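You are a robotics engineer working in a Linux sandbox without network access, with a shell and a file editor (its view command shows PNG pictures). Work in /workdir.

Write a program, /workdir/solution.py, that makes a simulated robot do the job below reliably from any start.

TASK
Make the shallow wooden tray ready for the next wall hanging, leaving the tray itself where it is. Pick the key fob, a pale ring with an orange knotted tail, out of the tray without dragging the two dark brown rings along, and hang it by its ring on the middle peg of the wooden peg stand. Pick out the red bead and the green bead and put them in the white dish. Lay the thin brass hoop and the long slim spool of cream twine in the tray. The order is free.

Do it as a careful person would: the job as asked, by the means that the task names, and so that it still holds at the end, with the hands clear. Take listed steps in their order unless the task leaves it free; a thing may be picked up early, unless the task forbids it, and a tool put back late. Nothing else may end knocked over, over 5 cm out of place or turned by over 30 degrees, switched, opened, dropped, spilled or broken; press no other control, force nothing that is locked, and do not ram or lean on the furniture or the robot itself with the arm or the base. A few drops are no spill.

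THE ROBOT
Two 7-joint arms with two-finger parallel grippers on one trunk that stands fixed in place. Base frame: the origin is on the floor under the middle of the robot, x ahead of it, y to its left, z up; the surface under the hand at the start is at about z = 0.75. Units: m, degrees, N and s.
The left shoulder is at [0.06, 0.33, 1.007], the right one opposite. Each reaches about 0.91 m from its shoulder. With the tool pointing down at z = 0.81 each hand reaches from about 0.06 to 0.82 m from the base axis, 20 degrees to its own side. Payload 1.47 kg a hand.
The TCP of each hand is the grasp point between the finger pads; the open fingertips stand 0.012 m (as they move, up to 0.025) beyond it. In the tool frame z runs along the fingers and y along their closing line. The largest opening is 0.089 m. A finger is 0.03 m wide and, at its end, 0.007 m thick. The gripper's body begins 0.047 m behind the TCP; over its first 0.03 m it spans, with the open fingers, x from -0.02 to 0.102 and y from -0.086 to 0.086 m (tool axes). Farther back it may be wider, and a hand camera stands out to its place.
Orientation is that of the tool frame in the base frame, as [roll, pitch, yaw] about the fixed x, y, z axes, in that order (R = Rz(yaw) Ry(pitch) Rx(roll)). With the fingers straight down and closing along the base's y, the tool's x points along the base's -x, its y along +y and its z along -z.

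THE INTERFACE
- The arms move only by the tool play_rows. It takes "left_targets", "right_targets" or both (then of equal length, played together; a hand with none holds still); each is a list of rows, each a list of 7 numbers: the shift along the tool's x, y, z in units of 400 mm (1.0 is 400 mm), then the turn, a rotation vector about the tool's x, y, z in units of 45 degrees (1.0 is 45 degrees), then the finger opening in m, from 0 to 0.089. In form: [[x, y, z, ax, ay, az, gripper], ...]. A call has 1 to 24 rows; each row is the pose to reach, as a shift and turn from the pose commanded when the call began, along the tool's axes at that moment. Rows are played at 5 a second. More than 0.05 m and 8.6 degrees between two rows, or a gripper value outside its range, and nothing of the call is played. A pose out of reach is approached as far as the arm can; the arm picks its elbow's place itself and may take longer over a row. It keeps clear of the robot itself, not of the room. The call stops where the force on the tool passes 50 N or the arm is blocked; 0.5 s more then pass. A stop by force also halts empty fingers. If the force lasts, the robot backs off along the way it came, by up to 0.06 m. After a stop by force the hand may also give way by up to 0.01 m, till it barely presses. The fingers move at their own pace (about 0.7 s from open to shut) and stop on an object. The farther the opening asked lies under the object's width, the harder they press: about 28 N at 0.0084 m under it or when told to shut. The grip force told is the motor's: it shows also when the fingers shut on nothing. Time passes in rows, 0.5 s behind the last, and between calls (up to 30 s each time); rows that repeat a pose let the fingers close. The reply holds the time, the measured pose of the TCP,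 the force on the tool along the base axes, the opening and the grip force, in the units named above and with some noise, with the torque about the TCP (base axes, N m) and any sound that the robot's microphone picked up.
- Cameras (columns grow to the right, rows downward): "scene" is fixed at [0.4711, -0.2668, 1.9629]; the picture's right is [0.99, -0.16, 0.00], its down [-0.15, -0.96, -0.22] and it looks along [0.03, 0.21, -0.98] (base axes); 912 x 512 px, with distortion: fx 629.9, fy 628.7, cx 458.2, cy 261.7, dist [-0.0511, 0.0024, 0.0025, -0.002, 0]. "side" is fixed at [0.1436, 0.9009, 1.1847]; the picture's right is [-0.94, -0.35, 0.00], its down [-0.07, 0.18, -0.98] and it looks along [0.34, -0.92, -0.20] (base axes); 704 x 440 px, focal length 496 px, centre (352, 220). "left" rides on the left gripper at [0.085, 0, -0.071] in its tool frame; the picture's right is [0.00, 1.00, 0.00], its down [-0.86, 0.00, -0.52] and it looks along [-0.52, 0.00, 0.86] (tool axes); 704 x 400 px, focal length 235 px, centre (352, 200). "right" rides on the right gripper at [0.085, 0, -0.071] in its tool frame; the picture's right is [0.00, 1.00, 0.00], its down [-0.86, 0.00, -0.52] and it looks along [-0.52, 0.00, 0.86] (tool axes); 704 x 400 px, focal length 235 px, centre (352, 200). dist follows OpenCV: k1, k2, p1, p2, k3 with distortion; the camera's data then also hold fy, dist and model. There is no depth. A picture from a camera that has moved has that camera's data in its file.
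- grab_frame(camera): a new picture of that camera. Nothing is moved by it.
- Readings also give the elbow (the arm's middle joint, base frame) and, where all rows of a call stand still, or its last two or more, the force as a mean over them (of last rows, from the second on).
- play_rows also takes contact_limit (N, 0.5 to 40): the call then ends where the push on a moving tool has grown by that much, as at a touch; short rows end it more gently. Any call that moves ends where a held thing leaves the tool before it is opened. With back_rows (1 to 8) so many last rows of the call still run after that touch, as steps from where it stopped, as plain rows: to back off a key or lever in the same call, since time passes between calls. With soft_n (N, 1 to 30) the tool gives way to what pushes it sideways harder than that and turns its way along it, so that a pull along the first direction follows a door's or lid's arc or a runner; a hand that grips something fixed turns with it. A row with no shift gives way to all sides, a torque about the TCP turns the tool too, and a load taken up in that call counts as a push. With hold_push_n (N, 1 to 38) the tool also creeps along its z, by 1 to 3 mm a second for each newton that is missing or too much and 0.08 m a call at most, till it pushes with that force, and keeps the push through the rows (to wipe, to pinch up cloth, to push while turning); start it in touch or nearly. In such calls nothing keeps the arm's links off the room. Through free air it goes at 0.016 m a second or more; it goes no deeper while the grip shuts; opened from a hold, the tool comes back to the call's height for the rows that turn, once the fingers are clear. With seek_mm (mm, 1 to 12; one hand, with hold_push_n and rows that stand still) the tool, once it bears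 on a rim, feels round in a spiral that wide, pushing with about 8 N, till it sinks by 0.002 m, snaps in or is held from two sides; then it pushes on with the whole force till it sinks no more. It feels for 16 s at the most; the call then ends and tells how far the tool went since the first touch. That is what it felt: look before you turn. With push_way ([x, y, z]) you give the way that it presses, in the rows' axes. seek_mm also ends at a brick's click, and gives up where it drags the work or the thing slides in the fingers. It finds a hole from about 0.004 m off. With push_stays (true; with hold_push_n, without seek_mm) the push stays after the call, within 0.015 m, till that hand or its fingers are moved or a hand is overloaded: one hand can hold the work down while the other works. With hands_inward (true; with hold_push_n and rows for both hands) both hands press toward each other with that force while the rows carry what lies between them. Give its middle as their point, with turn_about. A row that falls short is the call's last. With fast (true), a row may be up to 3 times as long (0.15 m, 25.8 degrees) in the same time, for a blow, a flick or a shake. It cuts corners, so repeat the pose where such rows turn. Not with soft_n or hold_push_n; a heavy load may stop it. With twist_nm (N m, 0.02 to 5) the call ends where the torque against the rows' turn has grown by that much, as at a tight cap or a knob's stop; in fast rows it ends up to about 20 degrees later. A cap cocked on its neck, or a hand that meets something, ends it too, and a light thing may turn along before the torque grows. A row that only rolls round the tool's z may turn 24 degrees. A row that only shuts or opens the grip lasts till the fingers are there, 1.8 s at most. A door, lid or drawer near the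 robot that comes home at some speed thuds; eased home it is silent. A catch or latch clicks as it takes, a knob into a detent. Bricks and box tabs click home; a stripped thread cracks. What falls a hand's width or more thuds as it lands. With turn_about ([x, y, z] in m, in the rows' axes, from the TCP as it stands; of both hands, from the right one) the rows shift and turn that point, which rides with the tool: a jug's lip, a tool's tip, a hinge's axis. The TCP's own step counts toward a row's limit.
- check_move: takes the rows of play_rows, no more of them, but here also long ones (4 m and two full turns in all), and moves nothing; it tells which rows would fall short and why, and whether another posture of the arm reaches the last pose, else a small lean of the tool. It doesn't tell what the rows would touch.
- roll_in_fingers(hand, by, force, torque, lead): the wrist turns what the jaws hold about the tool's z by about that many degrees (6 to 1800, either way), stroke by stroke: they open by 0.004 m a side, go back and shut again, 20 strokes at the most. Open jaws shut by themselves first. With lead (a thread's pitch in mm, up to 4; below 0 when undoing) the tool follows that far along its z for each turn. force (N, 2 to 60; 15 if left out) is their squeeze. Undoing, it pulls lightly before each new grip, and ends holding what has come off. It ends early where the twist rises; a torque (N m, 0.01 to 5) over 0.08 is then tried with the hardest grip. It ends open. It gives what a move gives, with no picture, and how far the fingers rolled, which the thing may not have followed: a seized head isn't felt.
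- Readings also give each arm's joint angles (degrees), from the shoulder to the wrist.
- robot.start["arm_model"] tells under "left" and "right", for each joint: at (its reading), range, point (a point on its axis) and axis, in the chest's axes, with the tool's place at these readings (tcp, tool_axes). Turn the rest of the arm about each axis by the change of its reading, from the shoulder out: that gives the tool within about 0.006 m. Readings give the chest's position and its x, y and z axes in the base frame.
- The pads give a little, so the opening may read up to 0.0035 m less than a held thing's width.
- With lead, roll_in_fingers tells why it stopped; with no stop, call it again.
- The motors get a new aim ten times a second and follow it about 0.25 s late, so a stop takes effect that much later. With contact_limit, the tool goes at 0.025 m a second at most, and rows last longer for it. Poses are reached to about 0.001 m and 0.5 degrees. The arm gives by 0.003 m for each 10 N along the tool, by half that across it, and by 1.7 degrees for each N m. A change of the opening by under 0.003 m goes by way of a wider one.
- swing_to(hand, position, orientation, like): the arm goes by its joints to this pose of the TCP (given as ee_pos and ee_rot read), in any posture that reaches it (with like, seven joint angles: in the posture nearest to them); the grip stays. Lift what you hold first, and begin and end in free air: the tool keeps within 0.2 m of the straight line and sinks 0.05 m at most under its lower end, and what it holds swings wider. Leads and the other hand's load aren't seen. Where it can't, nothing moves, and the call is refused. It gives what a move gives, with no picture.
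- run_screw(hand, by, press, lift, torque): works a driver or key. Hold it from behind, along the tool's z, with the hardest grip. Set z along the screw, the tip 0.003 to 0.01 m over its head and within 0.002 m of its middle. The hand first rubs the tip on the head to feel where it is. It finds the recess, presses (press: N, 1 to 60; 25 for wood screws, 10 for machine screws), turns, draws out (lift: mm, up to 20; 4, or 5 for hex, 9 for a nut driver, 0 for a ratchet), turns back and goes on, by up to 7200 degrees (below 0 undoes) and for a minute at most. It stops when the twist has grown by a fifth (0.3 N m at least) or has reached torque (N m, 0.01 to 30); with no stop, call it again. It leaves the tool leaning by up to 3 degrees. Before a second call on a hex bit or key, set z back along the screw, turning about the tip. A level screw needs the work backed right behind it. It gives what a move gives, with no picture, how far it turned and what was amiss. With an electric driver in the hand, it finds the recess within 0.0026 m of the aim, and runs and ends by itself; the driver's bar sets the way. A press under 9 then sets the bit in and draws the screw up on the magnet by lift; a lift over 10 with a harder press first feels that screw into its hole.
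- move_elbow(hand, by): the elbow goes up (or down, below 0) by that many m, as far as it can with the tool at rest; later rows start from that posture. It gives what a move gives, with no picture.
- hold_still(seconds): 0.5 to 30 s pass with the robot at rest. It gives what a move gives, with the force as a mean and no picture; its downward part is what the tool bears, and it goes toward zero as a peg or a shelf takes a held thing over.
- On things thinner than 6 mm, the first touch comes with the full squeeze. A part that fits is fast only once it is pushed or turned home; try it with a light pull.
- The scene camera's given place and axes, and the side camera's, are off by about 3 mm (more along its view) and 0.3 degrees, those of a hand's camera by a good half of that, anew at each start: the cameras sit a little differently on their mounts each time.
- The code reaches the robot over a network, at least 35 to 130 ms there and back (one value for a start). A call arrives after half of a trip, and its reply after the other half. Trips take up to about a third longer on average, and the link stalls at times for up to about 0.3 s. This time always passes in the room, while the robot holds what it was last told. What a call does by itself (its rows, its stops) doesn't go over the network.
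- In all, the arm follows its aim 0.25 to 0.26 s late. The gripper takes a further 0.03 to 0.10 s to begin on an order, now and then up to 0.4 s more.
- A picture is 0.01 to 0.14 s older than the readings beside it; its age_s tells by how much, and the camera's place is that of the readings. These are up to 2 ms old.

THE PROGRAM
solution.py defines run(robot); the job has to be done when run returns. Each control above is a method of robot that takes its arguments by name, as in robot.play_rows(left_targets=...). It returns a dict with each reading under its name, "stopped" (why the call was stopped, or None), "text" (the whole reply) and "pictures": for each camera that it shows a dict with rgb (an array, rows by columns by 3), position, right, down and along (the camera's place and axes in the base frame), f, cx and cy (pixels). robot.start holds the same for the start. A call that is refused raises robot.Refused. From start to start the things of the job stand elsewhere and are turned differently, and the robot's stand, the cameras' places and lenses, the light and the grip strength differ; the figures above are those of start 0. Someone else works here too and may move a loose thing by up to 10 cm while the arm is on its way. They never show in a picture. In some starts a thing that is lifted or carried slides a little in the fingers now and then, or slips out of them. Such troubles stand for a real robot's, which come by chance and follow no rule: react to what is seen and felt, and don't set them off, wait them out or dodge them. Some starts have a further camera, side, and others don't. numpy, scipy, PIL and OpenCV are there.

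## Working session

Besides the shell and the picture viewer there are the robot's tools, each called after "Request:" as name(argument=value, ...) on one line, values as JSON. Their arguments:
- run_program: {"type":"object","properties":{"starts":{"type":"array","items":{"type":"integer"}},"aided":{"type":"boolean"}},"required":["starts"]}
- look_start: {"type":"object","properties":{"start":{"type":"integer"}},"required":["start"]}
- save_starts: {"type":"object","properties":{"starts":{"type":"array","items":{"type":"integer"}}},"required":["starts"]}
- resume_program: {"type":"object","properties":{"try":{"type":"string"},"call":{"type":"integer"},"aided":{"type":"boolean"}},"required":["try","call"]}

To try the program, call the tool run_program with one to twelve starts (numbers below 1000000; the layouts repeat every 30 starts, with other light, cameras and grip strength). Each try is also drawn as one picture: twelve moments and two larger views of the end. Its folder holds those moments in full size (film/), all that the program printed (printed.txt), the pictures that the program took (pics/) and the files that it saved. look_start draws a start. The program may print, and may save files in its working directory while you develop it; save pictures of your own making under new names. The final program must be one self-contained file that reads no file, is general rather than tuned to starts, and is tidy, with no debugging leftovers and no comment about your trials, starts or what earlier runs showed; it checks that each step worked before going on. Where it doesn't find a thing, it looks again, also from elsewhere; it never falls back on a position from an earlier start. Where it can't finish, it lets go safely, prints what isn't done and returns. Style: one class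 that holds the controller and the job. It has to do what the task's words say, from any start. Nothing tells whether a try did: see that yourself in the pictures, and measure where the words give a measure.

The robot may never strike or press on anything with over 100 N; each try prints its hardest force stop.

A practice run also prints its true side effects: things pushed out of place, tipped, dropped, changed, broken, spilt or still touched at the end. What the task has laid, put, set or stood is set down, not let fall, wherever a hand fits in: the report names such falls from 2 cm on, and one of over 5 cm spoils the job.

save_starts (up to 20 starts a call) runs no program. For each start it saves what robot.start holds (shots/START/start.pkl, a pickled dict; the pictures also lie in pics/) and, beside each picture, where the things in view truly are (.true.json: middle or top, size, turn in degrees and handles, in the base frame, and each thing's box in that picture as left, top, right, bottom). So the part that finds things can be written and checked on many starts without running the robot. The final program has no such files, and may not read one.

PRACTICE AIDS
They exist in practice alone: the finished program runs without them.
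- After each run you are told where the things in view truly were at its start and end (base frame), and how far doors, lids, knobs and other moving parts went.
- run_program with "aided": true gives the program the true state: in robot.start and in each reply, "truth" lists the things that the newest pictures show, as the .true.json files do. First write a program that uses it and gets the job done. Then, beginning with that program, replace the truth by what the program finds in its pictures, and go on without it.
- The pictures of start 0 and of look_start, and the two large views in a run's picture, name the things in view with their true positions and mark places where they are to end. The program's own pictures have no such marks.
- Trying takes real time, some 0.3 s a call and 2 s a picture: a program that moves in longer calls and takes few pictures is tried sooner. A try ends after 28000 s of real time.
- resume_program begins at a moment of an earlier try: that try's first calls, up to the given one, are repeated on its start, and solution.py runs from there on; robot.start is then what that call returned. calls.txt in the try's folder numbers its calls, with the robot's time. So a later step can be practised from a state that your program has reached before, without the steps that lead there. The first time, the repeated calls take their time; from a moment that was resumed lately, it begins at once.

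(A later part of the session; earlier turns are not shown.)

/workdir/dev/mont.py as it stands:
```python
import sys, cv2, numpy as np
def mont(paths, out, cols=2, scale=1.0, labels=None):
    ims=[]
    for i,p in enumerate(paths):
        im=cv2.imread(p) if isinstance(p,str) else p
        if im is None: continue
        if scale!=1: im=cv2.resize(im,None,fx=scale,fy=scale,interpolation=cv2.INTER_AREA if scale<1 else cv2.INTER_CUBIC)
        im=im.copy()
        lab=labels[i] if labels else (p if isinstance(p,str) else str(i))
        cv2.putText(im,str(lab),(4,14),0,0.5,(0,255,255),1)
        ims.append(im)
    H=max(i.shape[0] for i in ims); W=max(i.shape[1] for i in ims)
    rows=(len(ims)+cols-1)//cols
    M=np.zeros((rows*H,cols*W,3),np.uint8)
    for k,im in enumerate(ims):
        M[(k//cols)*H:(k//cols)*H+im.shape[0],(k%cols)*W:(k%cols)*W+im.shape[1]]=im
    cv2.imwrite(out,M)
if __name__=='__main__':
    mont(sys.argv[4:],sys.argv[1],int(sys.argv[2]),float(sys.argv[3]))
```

```bash
cd /workdir; sed -n 700,1010p dev/job.py
```

```text
        pic = dict(pic, lab=cv2.cvtColor(np.float32(rgb), cv2.COLOR_RGB2Lab),
                   free=np.ones(pic['rgb'].shape[:2], np.uint8))
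        if camera in HANDS:
            position, axes = pic['tool'] = self.pose(camera)
            tip, pad = fingertip(self.width(camera)) + 0.002, self.width(camera) / 2 - 0.002
            profile = ((pad, tip), (pad + 0.012, tip), (pad + 0.024, -0.015), (pad, -0.05), (pad + 0.06, -0.05))
            for sides in ([(-1, 1)] if self.held else [(-1,), (1,)]):
                corners = np.array([(x, side * y, z) for side in sides for x in (-0.018, 0.018) for y, z in profile])
                pixels = np.stack(self.project(pic, position + corners @ axes.T), -1)
                cv2.fillConvexPoly(pic['free'], cv2.convexHull(np.int32(pixels)), 0)
            pic['free'][-40:] = 0
        return pic

    def top_view(self, pic, z, middle, half, step):
        """The picture resampled onto the level plane at height z: columns along x, rows along y."""
        line = np.arange(-round(half / step), round(half / step) + 1) * step
        places = middle + line[None, :] + 1j * line[:, None]
        u, v = np.float32(self.project(pic, xyz(places, z)))
        return dict(places=places, step=step, seen=cv2.remap(pic['free'], u, v, cv2.INTER_NEAREST),
                    lab=cv2.remap(pic['lab'], u, v, cv2.INTER_LINEAR, borderMode=cv2.BORDER_REPLICATE))

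    @staticmethod
    def sample(view, layer, places):
        cells = (np.atleast_1d(places) - view['places'][0, 0]) / view['step']
        return ndimage.map_coordinates(layer, [cells.imag, cells.real], order=1)

    @staticmethod
    def slope(image):
        return (cv2.Sobel(image, -1, 1, 0) + 1j * cv2.Sobel(image, -1, 0, 1)) / 8

    def edges(self, lab, seen, blur=1.0, faint=1.5, spread=1.0):
        """Edge normals with doubled angle: length 1 on a clear edge of either sign, 0 on plain ground."""
        slope = self.slope(cv2.GaussianBlur(lab, (0, 0), blur))
        field = (slope ** 2).sum(-1) / ((abs(slope) ** 2).sum(-1) + faint ** 2)
        return ndimage.gaussian_filter(field * cv2.erode(seen, np.ones((5, 5), np.uint8)), spread)

    @staticmethod
    def redness(lab):
        """About 40 on the red bead, 25 on the fob's tail, 10 on dark wood, 0 on other wood, -25 on green."""
        return (lab[..., 1] - 0.3 * np.where(lab[..., 1] > 0, abs(lab[..., 2]), 0)) * 70 / (lab[..., 0] + 16)

    @staticmethod
    def chroma(lab):
        return np.hypot(lab[..., 1], lab[..., 2]) * 70 / (lab[..., 0] + 16)

    @staticmethod
    def climb(score, first, steps):
        """Maximise score from first on; gives the parameters and their score."""
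        simplex = np.vstack([np.zeros(len(first)), np.eye(len(first))])
        fit = optimize.minimize(lambda q: -score(first + q * steps), simplex[0], method='Nelder-Mead',
                                options=dict(initial_simplex=simplex, xatol=0.05, fatol=1e-3))
        return first + fit.x * steps, -fit.fun

    def match(self, view, layer, points, weights, angles=(0,), count=1):
        """The best poses of a weighted point pattern on a layer; on an edge layer weights are normals squared."""
        spin = 2 if np.iscomplexobj(layer) else 0
        layer, step = layer * view['seen'], view['step']
        reach = int(abs(points).max() / step) + 2

        def sweep(angle, part):
            cells = np.round(points * unit(angle) / step) + reach * (1 + 1j)
            kernel = np.zeros((2 * reach + 1, 2 * reach + 1), np.float32)
            np.add.at(kernel, (cells.imag.astype(int), cells.real.astype(int)), part(weights * unit(spin * angle)))
            return cv2.filter2D(np.float32(part(layer)), -1, kernel, borderType=cv2.BORDER_CONSTANT)

        def score(pose):
            values = self.sample(view, layer, complex(*pose[:2]) + points * unit(pose[2]))
            return (values * np.conj(weights * unit(spin * pose[2]))).real.sum()

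        maps = [sweep(angle, np.real) + (sweep(angle, np.imag) if spin else 0) for angle in angles]
        best, turn = np.max(maps, 0), np.argmax(maps, 0)
        peaks = np.flatnonzero(best == ndimage.maximum_filter(best, int(0.04 / step)))
        found = []
        for peak in peaks[np.argsort(-best.flat[peaks])[:count]]:
            place = view['places'].flat[peak]
            (x, y, angle), value = self.climb(score, np.array([place.real, place.imag, angles[turn.flat[peak]]]),
                                              np.array([step, step, 1.5]))
            seen = np.average(self.sample(view, view['seen'], x + 1j * y + points * unit(angle)), weights=abs(weights))
            found.append(dict(at=x + 1j * y, angle=angle, evidence=value, score=value / max(seen, 0.7)))
        return sorted(found, key=lambda thing: -thing['evidence'])

    def match_circles(self, view, radii, count=1, faint=1.5):
        points = circle(*radii)
        return self.match(view, self.edges(view['lab'], view['seen'], faint=faint), points,
                          (points / abs(points)) ** 2 / len(points), count=count)

    def match_lines(self, pic, field, points, tangents):
        """How well lines in space (the last axis but one) lie along the edges of a picture."""
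        u, v = self.project(pic, points)
        u2, v2 = self.project(pic, points + 1e-3 * tangents)
        normals = 1j * np.exp(1j * np.arctan2(v2 - v, u2 - u))
        agree = (ndimage.map_coordinates(field, [v, u], order=1) * np.conj(normals) ** 2).real
        return agree.mean(-1) / np.maximum(ndimage.map_coordinates(pic['free'], [v, u], order=0).mean(-1), 0.7)

    # ------------------------------------------------------------------ recognising things

    def find_tray(self, pic, near, half):
        view = self.top_view(pic, TRAY_RIM, near, half + 0.15, 0.002 if half < 0.2 else 0.003)
        points = np.r_[rectangle(TRAY_OUTER), rectangle(TRAY_INNER)]
        return self.match(view, self.edges(view['lab'], view['seen']), points,
                          np.repeat([-1, 1, -1, 1], 48) / len(points) + 0j, np.arange(0, 180, 3), 3)

    def find_dish(self, pic, near, half):
        view = self.top_view(pic, DISH_RIM, near, half + 0.09, 0.002)
        grey = np.float32(self.chroma(view['lab']) < 18)
        return [dish for dish in self.match_circles(view, [DISH_RADIUS], 3)
                if self.sample(view, grey, dish['at'] + circle(0.07)).mean() > 0.5]

    def dish_contents(self, pic):
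        """Places in the dish that are not seen to be white."""
        dish = self.things['dish']['at']
        view = self.top_view(pic, FLOOR + BEAD_RADIUS, dish, DISH_FLAT, 0.0015)
        lab, within = view['lab'], abs(view['places'] - dish) < DISH_FLAT
        white = np.median(lab[within], 0)
        taken = (self.chroma(lab - white * (0, 1, 1)) > 9) | (lab[..., 0] < 0.4 * white[0]) | (view['seen'] == 0)
        return view['places'][within & ndimage.binary_opening(taken, iterations=2)]

    def find_rings(self, pic):
        """Note the two dark rings in the tray."""
        view = self.top_view(pic, FLOOR + 0.009, self.things['tray']['at'], 0.16, 0.001)
        redness = cv2.GaussianBlur(self.redness(view['lab']), (0, 0), 1.5)
        dark = np.clip(cv2.morphologyEx(redness, cv2.MORPH_TOPHAT, np.ones((17, 17), np.uint8)) / 6 - 0.15, 0, 1)
        found = [(name, ring) for name, radius in DARK_RINGS.items() for ring in
                 self.match(view, dark, circle(radius, radius - 0.01, radius + 0.01), np.repeat([1, -0.5, -0.5], 72) / 72, count=2)]
        noted = {}
        for name, ring in sorted(found, key=lambda pair: -pair[1]['score']):
            if (ring['evidence'] > SURE['ring'] and self.inside('tray', ring['at'], np.subtract(TRAY_INNER, 0.018))
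                    and all(abs(ring['at'] - other['at']) > 0.03 for other in noted.values())):
                noted.setdefault(name, ring)
        self.things.update(noted)

    def find_hoop(self, pic, near, half, ground):
        view = self.top_view(pic, ground + 0.002, near, half + 0.11, 0.001 if half < 0.2 else 0.002)
        yellow = cv2.GaussianBlur(view['lab'] @ np.float32([0, -2, 1]) * 70 / (view['lab'][..., 0] + 16), (0, 0), 1)
        size = 2 * round(0.006 / view['step']) + 1
        wire = np.clip(cv2.morphologyEx(yellow, cv2.MORPH_TOPHAT, np.ones((size, size), np.uint8)) / 6 - 0.35, 0, 1)
        wire = cv2.GaussianBlur(wire, (0, 0), 1) * view['seen']
        points, weights = circle(*HOOP_RADIUS + np.array([0, -0.007, 0.007])), np.repeat([1, -0.5, -0.5], 72) / 72
        found = self.match(view, wire, points, weights, count=2)
        if half > 0.2 or found[0]['score'] > 0.8:
            return found

        def image(points, at, angle, lean, foot):
            """Where the view shows a hoop that leans from its foot upward the way of angle."""
            camera, rising = complex(*pic['position'][:2]), (points.real + HOOP_RADIUS) * unit(lean)
            places = at + (rising.real - HOOP_RADIUS + 1j * points.imag) * unit(angle)
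            return camera + (places - camera) * (pic['position'][2] - ground) / (pic['position'][2] - foot - rising.imag)

        def score(layer, pose):
            at, angle = complex(*pose[:2]), pose[2]
            places = image(points, at, angle, np.clip(pose[3], 0, 35), self.ground(at - HOOP_RADIUS * unit(angle)))
            return self.sample(view, layer, places) @ weights / max(self.sample(view, view['seen'], places).mean(), 0.7)

        soft, line = cv2.GaussianBlur(wire, (0, 0), 2), np.arange(-half, half + 1e-6, 0.004)
        middles, guesses = near + grid(line, line), []
        for angle in range(0, 360, 30):
            for lean in (12, 19, 26):
                values = self.sample(view, soft, image(points[:72:2], middles[:, None], angle, lean, ground)).mean(1)
                guesses.append((values.max(), middles[values.argmax()].real, middles[values.argmax()].imag, angle, lean))
        for _, *pose in sorted(guesses, reverse=True)[:6]:
            for layer in (soft, wire):
                pose, value = self.climb(lambda q: score(layer, q), np.array(pose), np.array([0.002, 0.002, 15, 3]))
            if value > found[0]['score'] + 0.1 * ('lean' not in found[0]):
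                found.insert(0, dict(at=complex(*pose[:2]), angle=pose[2], lean=np.clip(pose[3], 0, 35), score=value))
        return found

    def find_bead(self, pic, near, half, ground, red):
        view = self.top_view(pic, ground + 0.011, near, half + 0.03, 0.001 if half < 0.2 else 0.002)
        redness = cv2.GaussianBlur(self.redness(view['lab']), (0, 0), 1)
        paint = np.clip((redness - 20) / 12 if red else (-redness - 8) / 8, 0, 1) * (view['lab'][..., 0] > 8)
        found = self.match(view, paint, circle(0.005, 0.009, 0.026), np.repeat([0.5, 0.5, -2], 72) / 72, count=2)
        for bead in found:
            cells = view['places'][(paint > 0.5) & (abs(view['places'] - bead['at']) < 0.024)]
            if len(cells) > 5:
                middle = cv2.minAreaRect(np.float32(xyz(cells, 0)[:, :2] * 1000))[0]
                bead['at'] = complex(*middle) / 1000
        return found

    def find_fob(self, pic, near, half, ground):
        """The pose is the ring's middle and the way from the tail to the ring."""
        view = self.top_view(pic, ground + 0.005, near, half + 0.12, 0.001 if half < 0.2 else 0.002)
        orange = cv2.GaussianBlur(np.clip((self.redness(view['lab']) - 9) / 8, 0, 1), (0, 0), 0.002 / view['step'])
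        along = np.linspace(-0.038, 0.038, 20)
        points = np.r_[grid(along, (-0.004, 0.004)), grid(along, (-0.016, 0.016))]
        found = []
        for tail in self.match(view, orange, points, np.repeat([1, -1], 40) / 40, np.arange(0, 180, 6), 3):
            for end in (-1, 1):
                guess = tail['at'] + end * (TAIL_END + RING_RADIUS - RING_TUBE) / 2 * unit(tail['angle'])
                spot = self.top_view(pic, ground + 0.005, guess, 0.042, 0.001)
                ring = self.match_circles(spot, (RING_RADIUS - RING_TUBE, RING_RADIUS + RING_TUBE), faint=1.0)[0]
                if np.median(self.sample(spot, self.redness(spot['lab']), ring['at'] + circle(RING_RADIUS))) < 5:
                    found.append(dict(at=ring['at'], angle=bearing(ring['at'] - tail['at']),
                                      score=math.sqrt(max(tail['score'], 0) * max(ring['score'], 0))))
        return sorted(found, key=lambda thing: -thing['score'])

    def find_held_ring(self, pic):
        """The middle of the held fob's ring in the tool frame. The grip narrows the ring as it does the tail."""
        position, axes = pic['tool']
        rims = circle(RING_RADIUS - RING_TUBE, RING_RADIUS + RING_TUBE)
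        narrow = (1, min(self.width(self.hand) / TAIL_WIDTH, 1), 1)
        points, tangents = xyz(rims, 0) * narrow, xyz(1j * rims / abs(rims), 0) * narrow

        def score(field, middles):
            return self.match_lines(pic, field, position + (middles[..., None, :] + points) @ axes.T, tangents @ axes.T)

        coarse, fine = (self.edges(pic['lab'], pic['free'], blur, faint, blur) for blur, faint in ((3.0, 0.5), (1.5, 0.8)))
        middles = np.mgrid[0.02:0.08:0.002, -0.016:0.017:0.002, -0.005:0.046:0.005].reshape(3, -1).T
        middle = middles[score(coarse, middles).argmax()]
        for field in (coarse, fine):
            middle, value = self.climb(lambda q: score(field, q), middle, np.array([0.001, 0.001, 0.002]))
        if value < 0.25:
            self.put_back()
            raise RuntimeError('the ring does not stand upright over the fingers')
        return middle

    def tail_under_peg(self, pic):
        """How clearly a narrow orange strip hangs under the middle peg."""
        stand, orange = self.things['stand'], np.float32(self.redness(pic['lab']) > 11)
        places = stand['at'] + (np.arange(-0.014, 0.015, 0.002)[:, None] + (0, -0.025, 0.025)) * 1j * unit(stand['angle'])
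        u, v = self.project(pic, xyz(places[..., None] - 0.03 * unit(stand['angle']), PEG_HEIGHT - np.linspace(0.05, 0.11, 30)))
        return (ndimage.map_coordinates(orange, [v, u], order=1).mean(-1) @ (1, -0.5, -0.5)).max()

    def find_spool(self, pic, near, half, ground):
        """The spool is a bar of cream windings that run across it; they are too fine to be seen from afar."""
        if pic['position'][2] > TABLE + 0.3:
            return self.find_cord_heaps(pic, near, half)
        view = self.top_view(pic, ground + 0.028, near, half + 0.1, 0.0007)
        soft, blue = cv2.GaussianBlur(view['lab'], (0, 0), 2.5), np.float32([1, 0, -0.6])  # blue is the last to wash out
        cream = (self.chroma(soft) < 19) & (soft[..., 0] > 0.4 * ndimage.maximum_filter(soft[..., 0], 31))
        fine = self.slope(cv2.GaussianBlur((view['lab'] - soft) @ blue, (0, 0), 0.7)) * ndimage.minimum_filter(cream, 7)
        rest = abs(self.slope(soft @ blue)) ** 2 + np.interp(soft[..., 0], (88, 98), (1.5, 0.15))
        stripes = ndimage.gaussian_filter(fine ** 2, 3.5) / ndimage.gaussian_filter(abs(fine) ** 2 + rest, 3.5)
        stripes = (stripes / np.maximum(abs(stripes), 0.5))[::3, ::3]
        view = dict(places=view['places'][::3, ::3], seen=view['seen'][::3, ::3], step=3 * view['step'])
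        along, across = np.linspace(-0.074, 0.074, 38), np.linspace(-0.011, 0.011, 5)
        parts = ((grid(along, across), 1.0), (grid(0.8 * along, (-0.022, -0.018, 0.018, 0.022)), -0.3),
                 (grid((-0.092, -0.085, 0.085, 0.092), across), -0.15))
        return self.match(view, stripes, np.concatenate([points for points, _ in parts]),
                          np.concatenate([np.full(len(points), weight / len(points)) for points, weight in parts]),
                          np.arange(0, 180, 6), 2)

    def find_held_spool(self, pic):
        """How far ahead of the TCP the held spool's middle lies: the windings stop at its far end."""
        x, y, z, heading, _ = self.stance(self.hand)
        ahead = np.arange(0.02, 0.135, 0.0005)
        places = complex(x, y) + (ahead[:, None] + 1j * np.linspace(-0.01, 0.01, 11)) * unit(heading)
        lab = cv2.remap(pic['lab'], *np.float32(self.project(pic, xyz(places, z))), cv2.INTER_LINEAR)
        tint = lab[..., 1:] * 70 / (lab[..., :1] + 16)
        cream = np.linalg.norm(tint - np.median(tint[:30], (0, 1)), axis=-1) < 9
        ribs = ndimage.uniform_filter1d(abs(np.gradient(np.log(lab[..., 0] + 8), axis=0)), 5, 0) * cream
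        wound = np.minimum(np.median(ribs, 1) / 0.05, 1)
        middle = ahead[np.cumsum(wound - 0.5).argmax()] + 0.001 - SPOOL_HALF
        if abs(middle) > 0.04:
            self.put_back()
            raise RuntimeError('it did not lie well in the fingers')
        return middle

    def find_cord_heaps(self, pic, near, half):
        """Places that look like bunched cream cord; they are hints and never count as a sighting."""
        view = self.top_view(pic, TABLE + 0.02, near, half, 0.003)
        light = view['lab'][..., 0]
        grain = abs(light - cv2.medianBlur(light, 5)) + abs(light - cv2.GaussianBlur(light, (0, 0), 2))
        cream = (self.chroma(view['lab']) < 20) & (cv2.GaussianBlur(light, (0, 0), 3) > 30)
        heap = cv2.GaussianBlur(np.minimum(grain, 8) * cv2.erode(cream * view['seen'], np.ones((5, 5))), (0, 0), 8)
        peaks = np.flatnonzero((heap == ndimage.maximum_filter(heap, 50)) & (heap > 1))
        return [dict(at=view['places'].flat[peak], angle=0, score=SURE['spool'] * (0.4 + heap.flat[peak] / 16))
                for peak in peaks[np.argsort(-heap.flat[peaks])]]

    def find_stand(self, pics, near, half):
        """The pose is the root of the middle peg and the way from its tip to its root.

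        The height is left free in the fit, to take up the error of the camera's mount.
        """
        low, high, root = TABLE + 0.36, TABLE + 0.404, PEG_HEIGHT - 0.008
        lines = [((0, -0.15, z), (0, 0.15, z), 16) for z in (low, high)]
        lines += [((x, -0.16, PLATE_TOP), (x, 0.16, PLATE_TOP), 8) for x in (-0.094, 0.066)]
        for s in (-1, 1):
            lines += [((0, s * 0.15, low), (0, s * 0.15, high), 10),
                      ((-0.094, s * 0.16, PLATE_TOP), (0.066, s * 0.16, PLATE_TOP), 6),
                      ((-0.004, s * 0.135, PLATE_TOP), (-0.004, s * 0.135, low), 12),
                      ((0.019, s * 0.115, PLATE_TOP), (0.019, s * 0.115, low), 12)]
            lines += [((0, s * 0.1, root + edge), (-PEG_LENGTH, s * 0.1, PEG_HEIGHT + edge), 4) for edge in (-0.005, 0.005)]
        for peg in (-0.1, 0, 0.1):
            tip = [(-PEG_LENGTH, peg + rim.real, PEG_HEIGHT + rim.imag) for rim in circle(0.005, count=12)]
            lines += [(a, b, 1) for a, b in zip(tip, tip[1:] + tip)]
        points = np.vstack([np.linspace(a, b, count + 2)[1:-1] for a, b, count in lines])
        tangents = np.vstack([np.tile(np.subtract(b, a) / math.dist(a, b), (count, 1)) for a, b, count in lines])

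        def score(fields, places, angle, rise=0):
            body, ways = (xyz((v[:, 0] + 1j * v[:, 1]) * unit(angle), v[:, 2]) for v in (points, tangents))
            return np.mean([self.match_lines(pic, field, xyz(places, rise)[..., None, :] + body, ways)
                            for pic, field in zip(pics, fields)], 0)

        coarse, fine = ([self.edges(pic['lab'], pic['free'], blur, faint, blur) for pic in pics]
                        for blur, faint in ((2.0, 0.7), (1.0, 1.5)))
        line = np.arange(-half, half + 1e-6, 0.008 if half > 0.05 else 0.003)
        places, angles = near + grid(line, line), np.arange(-30, 31, 6)
        scores = np.array([score(coarse, places, angle) for angle in angles])
        found = []
        for turn, cell in zip(*np.unravel_index(np.argsort(-scores, None)[:6], scores.shape)):
            pose = np.array([places[cell].real, places[cell].imag, angles[turn], 0])
            for fields in (coarse, fine):
                pose, value = self.climb(lambda q: score(fields, complex(*q[:2]), q[2], np.clip(q[3], -0.005, 0.005)),
                                         pose, np.array([0.003, 0.003, 2, 0.002]))
            found.append(dict(at=complex(*pose[:2]), angle=pose[2], score=value))
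        return sorted(found, key=lambda thing: -thing['score'])


def run(robot):
    TrayJob(robot).run()
```

```bash
cd /workdir; ls runs/025_start17; cat runs/025_start17/printed.txt | head -40; cut -c1-200 runs/025_start17/log.txt | head -120; cat dev/debug.py dev/inject.py dev/pm2.py
```

```text
calls.txt
film
film.png
finds.pkl
log.txt
pics
printed.txt
solution.py
v001.pkl
v002.pkl
v003.pkl
v004.pkl
v005.pkl
v006.pkl
v007.pkl
v008.pkl
v009.pkl
v010.pkl
v011.pkl
v012.pkl
v013.pkl
v014.pkl
v015.pkl
v016.pkl
v017.pkl
v018.pkl
v019.pkl
v020.pkl
v021.pkl
v022.pkl
v023.pkl
v024.pkl
v025.pkl
v026.pkl
v027.pkl
v028.pkl
v029.pkl
v030.pkl
v031.pkl
v032.pkl
v033.pkl
v034.pkl
v035.pkl
v036.pkl
v037.pkl
v038.pkl
v039.pkl
v040.pkl
v041.pkl
v042.pkl
v043.pkl
v044.pkl
v045.pkl
v046.pkl
v047.pkl
v048.pkl
v049.pkl
v050.pkl
v051.pkl
v052.pkl
v053.pkl
v054.pkl
v055.pkl
v056.pkl
v057.pkl
v058.pkl
v059.pkl
v060.pkl
v061.pkl
v062.pkl
v063.pkl
v064.pkl
v065.pkl
v066.pkl
v067.pkl
v068.pkl
v069.pkl
v070.pkl
v071.pkl
v072.pkl
v073.pkl
v074.pkl
v075.pkl
v076.pkl
v077.pkl
v078.pkl
v079.pkl
v080.pkl
v081.pkl
v082.pkl
v083.pkl
v084.pkl
v085.pkl
v086.pkl
v087.pkl
v088.pkl
v089.pkl
v090.pkl
v091.pkl
v092.pkl
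v093.pkl
v094.pkl
v095.pkl
v096.pkl
v097.pkl
v098.pkl
INJECT drop red bead at [0.499, -0.07, 0.83, 23.2, 12.9]
red bead: the fingers do not hold it.
red bead: the dish was not where it had been seen.
red bead: the fingers do not hold it.
red bead: the dish was not where it had been seen.
red bead: the dish was not where it had been seen.
red bead: the fingers do not hold it.
red bead: the dish was not where it had been seen.
red bead: the dish was not where it had been seen.
green bead: the fingers do not hold it.
green bead: the fingers do not hold it.
green bead: the fingers do not hold it.
green bead: the fingers do not hold it.
green bead: the fingers do not hold it.
green bead: the fingers do not hold it.
green bead: the fingers do not hold it.
green bead: the fingers do not hold it.
INJECT drop fob at [0.55, -0.182, 0.83, -13.599, -0.3]
fob: the fingers do not hold it.
INJECT drop fob at [0.642, -0.191, 1.081, 0.2, 89.847]
fob: the fingers do not hold it.
fob: the fingers do not hold it.
fob: the fingers do not hold it.
fob: the fingers do not hold it.
fob: the fingers do not hold it.
fob: the fingers do not hold it.
fob: the fingers do not hold it.
hoop: the fingers do not hold it.
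INJECT drop spool at [0.463, 0.056, 0.828, -91.324, 14.7]
spool: the fingers do not hold it.
Not in its place: red bead, green bead, fob.
  t=6.0 l n=24 [0.377, 0.425, 1.107, -7.173, 14.35] e=[0.5, -1.2, -0.8] w=0.0889 F=[0.1, -0.3, 0.2] j=[-12, -39, -6, 132, 2, 74, -25]   
  t=6.9 l n=2 [0.38, 0.44, 1.1, -0.074, 14.95] e=[0.5, -0.5, -0.9] w=0.0889 F=[0.0, -0.6, 0.7] j=[-15, -39, -5, 133, 2, 72, -20]   
  t=12.3 r n=24 [0.378, -0.431, 1.107, 7.277, 14.448] e=[-0.6, -0.8, -0.3] w=0.089 F=[0.8, 1.1, -0.2] j=[14, -44, -23, 131, -13, 76, -11]   
  t=13.2 r n=2 [0.379, -0.44, 1.1, 0.063, 15.0] e=[-1.3, 0.0, -0.1] w=0.089 F=[0.5, 0.6, -0.6] j=[11, -43, -22, 133, -14, 74, -6]   
    find dish in left half 0.6: e=(-0.3,0.5) a=1/90 s=0.90 0.3s
    find dish in right half 0.6: e=(0.5,4.7) a=-0/90 s=0.83 0.3s
  t=42.4 r n=13 [0.537, -0.113, 0.865, 24.37, 25.05] e=[-0.0, 0.5, -0.3] w=0.089 F=[0.3, 0.3, 0.7] j=[33, 7, -8, 137, 4, 10, -3]   
  pic 1 right
    find dish in 1 half 0.12: e=(0.1,-1.6) a=-1/90 s=0.83 0.1s
    find tray in left half 0.6: e=(-2.4,0.1) a=90/90 s=0.76 | e=(-41.2,326.5) a=94/90 s=0.42 7.8s
    find tray in right half 0.6: e=(-2.9,4.6) a=90/90 s=0.77 | e=(740.4,-439.2) a=-1/90 s=0.52 9.6s
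  t=61.8 r n=7 [0.361, -0.031, 0.866, 44.678, 25.0] e=[1.4, 1.9, 2.8] w=0.089 F=[0.0, -0.1, -0.2] j=[42, -10, 4, 157, 2, 8, -1]   
  pic 2 right
    find tray in 2 half 0.12: e=(0.1,-0.4) a=90/90 s=0.77 | e=(-56.3,36.6) a=-2/90 s=0.39 1.8s
    rings ['e=(0.2,-1.0) a=0/90 s=1.00', 'e=(0.2,-2.8) a=1/90 s=0.98']
    find red bead in 2 half 0.12: e=(1.1,-0.4) a=2/90 s=1.00 | e=(75.9,21.3) a=0/90 s=0.17 0.1s
    find green bead in 2 half 0.12: e=(1.1,0.6) a=-0/90 s=0.95 | e=(65.1,-1.4) a=0/90 s=0.00 0.1s
    find fob in 2 half 0.12: e=(1.7,1.0) a=-89/-90 s=0.81 | e=(-70.0,-76.6) a=-88/-90 s=0.48 2.3s
== red bead
  t=67.4 r n=3 [0.328, -0.03, 0.865, 48.171, 25.0] e=[0.3, 0.7, 0.3] w=0.089 F=[-0.5, 0.5, 0.3] j=[45, -14, 4, 162, 4, 8, -3]   
  pic 3 right
    find red bead in 3 half 0.12: e=(1.1,-0.4) a=0/90 s=0.98 | e=(75.4,-6.3) a=1/90 s=0.26 0.1s
    find tray in 3 half 0.1: e=(0.2,-0.2) a=91/90 s=0.72 | e=(-24.9,72.6) a=90/90 s=0.37 2.2s
    rings ['e=(1.6,-0.7) a=1/90 s=1.02', 'e=(0.5,-2.4) a=1/90 s=0.95']
    find green bead in 3 half 0.12: e=(1.2,0.3) a=2/90 s=0.90 | e=(68.2,2.8) a=0/90 s=0.00 0.1s
    find fob in 3 half 0.12: e=(2.7,1.1) a=-89/-90 s=0.79 | e=(-69.5,-76.5) a=-88/-90 s=0.47 1.7s
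  t=74.0 r n=7 [0.381, 0.029, 0.827, 20.454, -0.15] e=[-0.6, -1.8, -1.3] w=0.0439 F=[-0.6, -0.8, 0.6] j=[40, 14, 9, 125, -3, 42, 30]   
  pic 4 right
    find red bead in 4 half 0.02: e=(-1.4,-0.9) a=0/90 s=0.95 0.0s
  t=75.1 r n=2 [0.379, 0.029, 0.827, 20.304, 0.05] e=[0.3, -0.9, -1.3] w=0.0439 F=[0.1, -0.6, 0.0] j=[40, 14, 9, 125, -3, 41, 30]   
  t=76.8 r n=6 [0.379, 0.028, 0.8, 20.302, 0.075] e=[0.3, -0.4, 0.0] w=0.0439 F=[0.0, 0.2, -0.1] j=[40, 17, 8, 126, -4, 37, 31] {'contact_limit': 2}  
  t=78.8 r n=7 [0.379, 0.028, 0.784, 20.301, 0.038] e=[0.7, -0.5, 0.0] w=0.0439 F=[-0.3, 0.0, -0.1] j=[40, 19, 8, 126, -5, 35, 31] {'contact_limit': 2}  
  t=80.7 r n=5 [0.379, 0.028, 0.784, 20.3, 0.069] e=[0.4, -0.0, 0.2] w=0.0237 F=[-0.1, -0.7, 0.0] j=[40, 19, 8, 126, -5, 35, 32]   
  t=82.1 r n=4 [0.379, 0.029, 0.828, 20.354, 0.0] e=[0.3, -0.0, -0.4] w=0.0237 F=[-0.7, 0.4, -0.7] j=[40, 14, 9, 125, -4, 42, 31]   
INJECT drop red bead at [0.499, -0.07, 0.83, 23.2, 12.9]
red bead: the fingers do not hold it.
  t=85.8 r n=5 [0.499, -0.07, 0.83, 23.2, 12.9] e=[-0.1, 0.1, 0.0] w=0.0357 F=[-0.7, 0.1, -0.3] j=[28, 12, 3, 131, -6, 24, 12]   
  t=86.6 r n=1 [0.499, -0.07, 0.83, 23.2, 12.9] e=[-0.0, 0.0, 0.0] w=0.0357 F=[0.6, 0.0, -0.3] j=[28, 12, 3, 131, -6, 24, 12]   
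  t=88.1 r n=5 [0.43, -0.111, 0.864, 30.504, 25.0] e=[1.3, 0.7, -2.4] w=0.0885 F=[-0.1, -0.1, 0.5] j=[28, -8, 3, 156, 2, 7, -1]   
  pic 5 right
    find red bead in 5 half 0.12: e=(-0.1,0.8) a=1/-93 s=1.00 | e=(-0.1,0.8) a=0/-93 s=1.00 0.1s
  t=89.7 r n=4 [0.424, -0.053, 0.865, 37.375, 24.95] e=[1.6, 0.7, -0.6] w=0.0885 F=[-0.7, -0.1, 0.1] j=[32, -3, 6, 151, 2, 8, -2]   
  pic 6 right
    find red bead in 6 half 0.12: e=(1.4,-0.7) a=3/-93 s=1.00 | e=(1.4,-0.7) a=-2/-93 s=1.00 0.1s
    find dish in 6 half 0.1: e=(-0.8,-1.2) a=2/90 s=0.86 0.1s
    find tray in 6 half 0.1: e=(1.2,0.7) a=90/90 s=0.82 | e=(-37.1,39.1) a=177/90 s=0.52 1.3s
    rings ['e=(1.0,-1.2) a=2/90 s=1.00', 'e=(0.6,-2.0) a=-3/90 s=1.00']
    find green bead in 6 half 0.12: e=(-0.3,1.2) a=2/90 s=0.98 | e=(59.2,3.7) a=0/90 s=0.00 0.1s
    find fob in 6 half 0.12: e=(0.1,1.2) a=-90/270 s=0.79 | e=(-1.3,1.0) a=159/270 s=0.50 1.8s
  t=96.3 r n=11 [0.488, -0.006, 0.827, 92.651, 0.05] e=[-1.1, -0.4, -1.2] w=0.044 F=[-0.4, -1.0, -0.3] j=[33, 23, 5, 112, -2, 46, -54]   
  pic 7 right
    find red bead in 7 half 0.02: e=(1.4,-2.2) a=0/-93 s=1.00 | e=(1.4,-2.2) a=0/-93 s=1.01 0.0s
  t=97.4 r n=2 [0.488, -0.007, 0.827, 92.651, 0.05] e=[-0.7, 0.1, -0.8] w=0.044 F=[0.5, -0.2, -0.3] j=[33, 23, 5, 112, -2, 46, -54]   
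  t=99.2 r n=6 [0.489, -0.007, 0.8, 92.676, 0.075] e=[1.4, -0.4, 0.5] w=0.043 F=[0.4, -0.3, -0.8] j=[33, 26, 4, 112, -3, 42, -54] {'contact_limit': 2}  
  t=101.0 r n=7 [0.489, -0.006, 0.789, 92.7, 0.1] e=[0.1, 1.1, 5.0] w=0.0434 F=[-0.1, 0.4, 0.5] j=[33, 27, 5, 112, -3, 41, -54] {'contact_limit': 2} stopped in row 6 (right hand): the force on the too
  t=102.6 r n=5 [0.489, -0.006, 0.79, 92.7, 0.15] e=[0.4, 0.5, 1.5] w=0.0279 F=[1.9, 1.2, 2.2] j=[33, 27, 5, 112, -3, 41, -54]   
  t=103.9 r n=4 [0.489, -0.007, 0.827, 92.702, -0.1] e=[0.4, -0.5, -1.5] w=0.0279 F=[-0.3, 0.2, -2.5] j=[32, 23, 5, 112, -3, 45, -54]   
  t=106.9 r n=12 [0.548, -0.109, 0.829, 24.242, 17.9] e=[-0.7, -1.0, 1.6] w=0.0279 F=[-0.6, 0.8, -0.8] j=[34, 15, -9, 130, 6, 18, -4]   
   TRUTH pic 8 knotted key fob [0.455, 0.06, 0.761] -> [0.602, -0.052, 0.82] yaw 113.0 tilt 17
   TRUTH pic 8 ring tray [0.42, 0.02, 0.763] -> [0.549, -0.031, 0.809] yaw 24.0 tilt 18
   TRUTH pic 8 small wooden ring [0.46, -0.06, 0.761] -> [0.496, -0.098, 0.784] yaw 24.0 tilt 18
   TRUTH pic 8 large wooden ring [0.385, -0.055, 0.761] -> [0.464, -0.032, 0.781] yaw 24.0 tilt 18
  pic 8 right
    find dish in 8 half 0.12:  0.1s
  t=108.2 r n=3 [0.548, -0.109, 0.829, 24.227, 17.8] e=[-0.3, -0.7, 1.2] w=0.0279 F=[-2.1, -1.3, 2.3] j=[34, 15, -9, 130, 5, 18, -4]   
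  pic 9 right
    find dish in 9 half 0.12:  0.1s
  t=109.8 r n=4 [0.547, -0.109, 0.864, 24.322, 17.95] e=[-0.5, 0.5, -2.0] w=0.0279 F=[0.8, 0.3, -2.6] j=[34, 11, -9, 129, 4, 22, -2]   
   TRUTH pic 10 knotted key fob [0.602, -0.051, 0.819] -> [0.601, -0.05, 0.853] yaw 113.0 tilt 17
   TRUTH pic 10 ring tray [0.549, -0.031, 0.809] -> [0.548, -0.03, 0.842] yaw 24.0 tilt 17
   TRUTH pic 10 small wooden ring [0.496, -0.099, 0.784] -> [0.494, -0.098, 0.817] yaw 24.0 tilt 17
   TRUTH pic 10 large wooden ring [0.464, -0.032, 0.781] -> [0.461, -0.032, 0.813] yaw 24.0 tilt 17
  pic 10 right
    find dish in 10 half 0.12:  0.1s
  t=111.8 r n=6 [0.541, -0.113, 0.991, 24.322, 17.95] e=[0.7, -2.4, 1.2] w=0.0279 F=[-0.3, -0.9, -3.1] j=[34, -2, -9, 121, 0, 43, 0]   
   TRUTH pic 11 knotted key fob [0.601, -0.05, 0.853] -> [0.596, -0.056, 0.981] yaw 113.0 tilt 17
   TRUTH pic 11 ring tray [0.548, -0.03, 0.842] -> [0.544, -0.036, 0.969] yaw 24.0 tilt 17
   TRUTH pic 11 small wooden ring [0.494, -0.098, 0.817] -> [0.488, -0.104, 0.945] yaw 24.0 tilt 17
   TRUTH pic 11 large wooden ring [0.461, -0.032, 0.813] -> [0.457, -0.038, 0.941] yaw 24.0 tilt 17
  pic 11 right
    find dish in 11 half 0.12:  0.1s
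  t=114.5 r n=10 [0.488, -0.006, 0.829, 92.7, 0.2] e=[0.1, 2.1, 1.8] w=0.0279 F=[-0.7, 0.8, -2.1] j=[39, 22, -2, 112, 1, 45, -57]   
  t=116.7 r n=8 [0.489, -0.006, 0.792, 92.651, 0.35] e=[0.4, -0.3, 0.3] w=0.0279 F=[0.8, -0.8, -0.7] j=[38, 26, -2, 112, 2, 41, -57] {'contact_limit': 2}  
  t=117.8 r n=7 [0.488, -0.006, 0.79, 92.602, 0.5] e=[-0.1, -0.1, 14.4] w=0.0279 F=[0.6, 0.4, -0.4] j=[38, 27, -2, 112, 2, 41, -57] {'contact_limit': 2} stopped in row 3 (right hand): the force on the
  t=119.4 r n=5 [0.488, -0.006, 0.79, 92.6, 0.55] e=[-0.2, 0.0, 0.0] w=0.032 F=[-0.6, 0.5, -0.3] j=[39, 26, -2, 113, 2, 40, -57]   
  t=120.9 r n=5 [0.488, -0.007, 0.828, 92.601, 0.1] e=[0.0, 0.2, -0.3] w=0.032 F=[-1.0, 0.4, 1.2] j=[39, 22, -2, 112, 1, 45, -56]   
  t=123.9 r n=12 [0.536, -0.114, 0.865, 24.488, 24.95] e=[-0.1, 1.6, 0.6] w=0.0887 F=[-0.3, 0.1, 1.1] j=[39, 7, -14, 137, 6, 11, -5]   
   TRUTH pic 12 knotted key fob [0.596, -0.056, 0.981] -> [0.455, 0.059, 0.761] yaw -179.0 tilt 0
   TRUTH pic 12 ring tray [0.544, -0.036, 0.969] -> [0.416, 0.017, 0.763] yaw 93.0 tilt 0
   TRUTH pic 12 small wooden ring [0.488, -0.104, 0.945] -> [0.459, -0.064, 0.761] yaw 93.0 tilt 0
   TRUTH pic 12 large wooden ring [0.457, -0.038, 0.941] -> [0.386, -0.07, 0.761] yaw 92.0 tilt 0
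  pic 12 right
    find dish in 12 half 0.12: e=(0.5,-1.4) a=2/90 s=0.85 0.1s
red bead: the dish was not where it had been seen.
  t=125.7 r n=5 [0.536, -0.113, 0.865, 24.544, 24.925] e=[-0.1, 0.9, 0.2] w=0.0887 F=[0.4, -0.2, -0.2] j=[39, 7, -14, 137, 6, 11, -5]   
  t=126.6 r n=2 [0.536, -0.113, 0.865, 24.572, 24.912] e=[-0.0, 0.4, 0.2] w=0.0887 F=[-0.1, -0.7, 0.0] j=[39, 7, -14, 137, 6, 11, -5]   
  t=128.4 r n=6 [0.424, -0.055, 0.865, 37.016, 25.1] e=[-0.0, -1.2, -0.7] w=0.0887 F=[0.1, 0.8, 0.0] j=[44, -4, -8, 151, -4, 7, 3]   
  pic 13 right
    find red bead in 13 half 0.12: e=(2.0,-0.4) a=3/-87 s=1.00 | e=(2.0,-0.4) a=-2/-87 s=1.00 0.1s
    find dish in 13 half 0.1: e=(-0.6,-1.3) a=-1/90 s=0.84 0.0s
    find tray in 13 half 0.1: e=(1.4,-1.1) a=93/93 s=0.80 | e=(-33.7,33.1) a=176/93 s=0.48 1.6s
    rings ['e=(2.0,-1.5) a=3/92 s=1.00', 'e=(-0.2,-1.9) a=1/93 s=1.00']
    find green bead in 13 half 0.12: e=(-2.0,-0.4) a=3/9 s=1.16 | e=(17.4,-32.1) a=0/-87 s=0.00 0.1s
    find fob in 13 half 0.12: e=(-0.4,1.4) a=-90/-89 s=0.78 | e=(8.8,97.7) a=71/-89 s=0.53 1.3s
  t=134.7 r n=11 [0.488, -0.006, 0.828, 92.606, -0.1] e=[1.0, 0.7, -0.1] w=0.044 F=[0.4, 0.1, 1.0] j=[48, 23, -12, 111, 6, 46, -60]   
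  pic 14 right
    find red bead in 14 half 0.02: e=(2.0,-1.9) a=3/-87 s=1.00 | e=(2.0,-1.9) a=2/-87 s=1.00 0.0s
  t=135.8 r n=2 [0.487, -0.008, 0.828, 92.656, -0.15] e=[0.1, 0.4, 0.0] w=0.044 F=[-0.9, 0.0, 0.4] j=[48, 23, -12, 112, 6, 46, -60]   
  t=137.6 r n=6 [0.487, -0.008, 0.8, 92.628, -0.225] e=[-0.5, 0.2, 0.0] w=0.044 F=[-0.3, 0.2, 0.7] j=[47, 26, -11, 112, 7, 43, -60] {'contact_limit': 2}  
  t=139.4 r n=7 [0.486, -0.007, 0.789, 92.599, -0.3] e=[-0.3, 0.2, 5.0] w=0.044 F=[-1.1, 0.4, 0.6] j=[47, 27, -10, 113, 7, 41, -60] {'contact_limit': 2} stopped in row 7 (right hand): the force on the
  t=141.0 r n=5 [0.486, -0.007, 0.79, 92.6, -0.2] e=[-0.1, 0.4, 1.4] w=0.028 F=[-0.7, -0.7, 3.2] j=[47, 27, -10, 113, 7, 41, -60]   
red bead: the fingers do not hold it.
  t=142.6 r n=5 [0.486, -0.007, 0.789, 92.7, -0.1] e=[-0.4, -0.4, -0.8] w=0.0399 F=[1.4, 0.0, 1.9] j=[47, 27, -10, 113, 7, 40, -60]   
  t=144.1 r n=5 [0.486, -0.007, 0.828, 92.75, -0.05] e=[0.1, 0.3, 0.1] w=0.0399 F=[0.0, -0.5, 0.0] j=[47, 22, -11, 112, 6, 46, -59]   
  t=146.9 r n=11 [0.422, -0.056, 0.865, 37.125, 25.0] e=[-0.4, -0.3, -0.8] w=0.0886 F=[0.2, 0.1, 0.9] j=[46, -4, -10, 152, -2, 8, 1]   
   TRUTH pic 15 knotted key fob [0.455, 0.059, 0.761] -> [0.452, 0.06, 0.761] yaw -179.0 tilt 1
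  pic 15 right
    find red bead in 15 half 0.12: e=(0.5,0.3) a=2/-87 s=1.00 | e=(0.5,0.3) a=1/-87 s=1.00 0.0s
    find dish in 15 half 0.1: e=(-1.1,-1.2) a=1/90 s=0.84 0.0s
    find tray in 15 half 0.1: e=(1.1,-1.0) a=93/93 s=0.81 | e=(-33.6,31.6) a=174/93 s=0.49 1.0s


# ---- development wrapper (not part of the final program)
import pickle, time, traceback, glob, os, builtins


def print(*args):
    with open('log.txt', 'a') as f: builtins.print(*args, file=f)
    if not str(args[0]).startswith((' ', '==')): builtins.print(*args)

NAMES = {'tray': 'ring tray', 'dish': 'bead dish', 'stand': 'middle peg', 'hoop': 'brass hoop', 'spool': 'twine spool',
         'fob': 'knotted key fob', 'red bead': 'wooden bead', 'green bead': 'wooden bead',
         'large ring': 'large wooden ring', 'small ring': 'small wooden ring'}


def true_pose(truth, name, near):
    c = []
    for t in truth or []:
        if t['name'] == NAMES[name] and ('centre' in t or name == 'stand'):
            p = t.get('centre', t.get('top'))
            at, ang = complex(*p[:2]), t.get('yaw', 0)
            if name == 'stand': at, ang = at + 0.039, 0
            if name == 'fob': ang += 90; at += 0.041 * unit(ang)
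            c.append((at, ang, p[2]))
    return min(c, key=lambda q: abs(q[0] - near)) if c else None


class Debug(TrayJob):
    count = 0
    log = []
    seen_truth = {}

    def note_truth(self, truth, tag):
        for t in truth or []:
            if 'centre' in t and t['name'] in NAMES.values() and t['name'] != 'wooden bead':
                old = self.seen_truth.get(t['name'])
                if old and math.dist(old, t['centre']) > 0.003 and not (self.held and NAMES[self.held['name']] == t['name']):
                    print('   TRUTH', tag, t['name'], old, '->', t['centre'], 'yaw', t.get('yaw'), 'tilt', t.get('tilt'))
                self.seen_truth[t['name']] = t['centre']

    def develop(self, camera, pic):
        pic = super().develop(camera, pic)
        pic['n'], pic['truth'] = camera, self.robot.start.get('truth')
        return pic

    def look(self, camera):
        r = self.robot.grab_frame(camera=camera)
        pic = self.develop(camera, r['pictures'][camera])
        self.count += 1
        pic['n'], pic['truth'] = self.count, r.get('truth')
        self.note_truth(pic['truth'], f'pic {self.count}')
        keep = {k: v for k, v in pic.items() if k not in ('lab', 'rgb', 'free')}
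        keep.update(camera=camera, width=self.width(camera) if camera in HANDS else None, held=self.held and dict(self.held),
                    things=dict(self.things), png=cv2.imencode('.png', pic['rgb'][..., ::-1])[1])
        pickle.dump(keep, open(f'v{self.count:03d}.pkl', 'wb'))
        print(f'  pic {self.count} {camera}')
        return pic

    def err(self, name, pic, thing):
        t = true_pose(pic['truth'], name, thing['at'])
        if not t: return f"{thing['at']:.3f} a={thing['angle']:.0f} s={thing['score']:.2f}"
        e = (thing['at'] - t[0]) * 1000
        return f"e=({e.real:.1f},{e.imag:.1f}) a={thing['angle']:.0f}/{t[1]:.0f} s={thing['score']:.2f}"

    def find(self, name, pic, near, half, ground=None):
        t0 = time.process_time()
        found = super().find(name, pic, near, half, ground)
        self.log.append((pic['n'], name, near, half, self.ground(near) if ground is None else ground))
        pickle.dump(self.log, open('finds.pkl', 'wb'))
        print(f"    find {name} in {pic['n']} half {half}:", ' | '.join(self.err(name, pic, f) for f in found[:2]), f'{time.process_time() - t0:.1f}s')
        return found

    def find_rings(self, pic):
        super().find_rings(pic)
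        print('    rings', [self.err(n, pic, self.things[n]) for n in DARK_RINGS if n in self.things])

    def find_held_ring(self, pic):
        ring = super().find_held_ring(pic)
        print('    held ring', np.round(ring * 1000, 1), [(t['centre'], t.get('yaw'), t.get('tilt')) for t in pic['truth'] or [] if t['name'] == NAMES['fob']])
        return ring

    def find_held_spool(self, pic):
        v = super().find_held_spool(pic)
        x, y, z, heading, _ = self.stance(self.hand)
        print(f'    held spool {v * 1000:.1f}', [(np.round((complex(*t['centre'][:2]) - complex(x, y)) / unit(heading) * 1000, 1), t['tilt']) for t in pic['truth'] or [] if t['name'] == NAMES['spool']])
        return v

    def swing_to_rest(self, hand):
        super().swing_to_rest(hand)
        r = self.reading
        print(f"  t={r['t']:.1f} swing {np.round(self.stance(hand), 3).tolist()} j={[round(j) for j in r[hand + '_joint angles']]}", r['stopped'] or '')

    def tail_under_peg(self, pic):
        v = super().tail_under_peg(pic)
        print(f'    tail {v:.2f}')
        return v

    def play(self, hand, poses, **options):
        try:
            return super().play(hand, poses, **options)
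        finally:
            r = self.reading
            e = (self.pose(hand)[0] - poses[-1][0]) * 1000
            print(f"  t={r['t']:.1f} {hand[0]} n={len(poses)} {np.round(self.stance(hand), 3).tolist()} e={np.round(e, 1).tolist()} w={r[hand + '_width']} F={r[hand + '_force']} j={[round(j) for j in r[hand + '_joint angles']]}",
                  options or '', (r['stopped'] or '')[:90], r.get('sound') or r.get('sounds') or '')
            if 'heard' in r['text'] or 'sound' in r['text']: print('   ', [l for l in r['text'].splitlines() if 'heard' in l or 'sound' in l])

    def put_away(self, name):
        print('==', name)
        return super().put_away(name)

    def survey(self):
        self.note_truth(self.robot.start.get('truth'), 'start')
        super().survey()


def run(robot):
    for f in glob.glob('v[0-9][0-9][0-9].pkl') + glob.glob('log.txt'): os.remove(f)
    Debug(robot).run()

# ---- development only: let things go in mid-move to try the recovery
import random
class Inject(Debug):
    def __init__(self, robot):
        super().__init__(robot)
        self.rng = random.Random(str(robot.start['left_ee_pos']) + str(SEED))
        self.left = dict(PLAN)
        self.fuse = None

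    def pick(self, name):
        self.fuse = None
        super().pick(name)
        if self.left.get(name):
            self.fuse = self.rng.randint(1, {'fob': 34, 'hoop': 10, 'spool': 14}.get(name, 12))

    def play(self, hand, poses, **options):
        if self.held and self.fuse is not None and not options:
            if self.fuse < len(poses):
                k, name = self.fuse, self.held['name']
                self.fuse = None
                self.left[name] -= 1
                position, axes = self.commanded[hand]
                poses = (poses[:k + 3] + [poses[min(k + 2, len(poses) - 1)]] * 3)[:24]
                wide = self.width(hand) + 0.012
                rows = [np.r_[axes.T @ (p - position) / 0.4, Rotation.from_matrix(axes.T @ t).as_rotvec(degrees=True) / 45,
                              wide if i >= k else 0].tolist() for i, (p, t) in enumerate(poses)]
                self.reading = self.robot.play_rows(**{hand + '_targets': rows})
                self.commanded[hand] = self.pose(hand)
                print(f'INJECT drop {name} at', np.round(self.stance(hand), 3).tolist())
                self.reading = dict(self.reading, **{hand + '_width': 0.0})
                self.opening[hand] = wide
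                self.check_hold()
            self.fuse -= len(poses)
        return super().play(hand, poses, **options)


def run(robot):
    for f in glob.glob('v[0-9][0-9][0-9].pkl') + glob.glob('log.txt'): os.remove(f)
    Inject(robot).run()
import sys, pickle, cv2
from mont import mont
items=[a.split(':') for a in sys.argv[3:]]
mont([cv2.imdecode(pickle.load(open(f'/workdir/runs/{r}/v{int(n):03d}.pkl','rb'))['png'],1) for r,n in items],'/workdir/dev/m1.png',int(sys.argv[1]),float(sys.argv[2]),[f'{r[4:]}:{n}' for r,n in items])
```

```bash
cd /workdir/dev; python3 pm2.py 2 1 025_start17:6 025_start17:7 025_start17:8 025_start17:13; grep -n "green bead\|fob" ../runs/025_start17/log.txt | grep -v "find \|TRUTH" | head -40
```

```text
363:== green bead
378:green bead: the fingers do not hold it.
399:green bead: the fingers do not hold it.
419:green bead: the fingers do not hold it.
440:green bead: the fingers do not hold it.
461:green bead: the fingers do not hold it.
482:green bead: the fingers do not hold it.
502:green bead: the fingers do not hold it.
523:green bead: the fingers do not hold it.
537:== fob
553:INJECT drop fob at [0.55, -0.182, 0.83, -13.599, -0.3]
554:fob: the fingers do not hold it.
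578:INJECT drop fob at [0.642, -0.191, 1.081, 0.2, 89.847]
579:fob: the fingers do not hold it.
601:fob: the fingers do not hold it.
615:fob: the fingers do not hold it.
629:fob: the fingers do not hold it.
643:fob: the fingers do not hold it.
657:fob: the fingers do not hold it.
671:fob: the fingers do not hold it.
822:Not in its place: red bead, green bead, fob.
```

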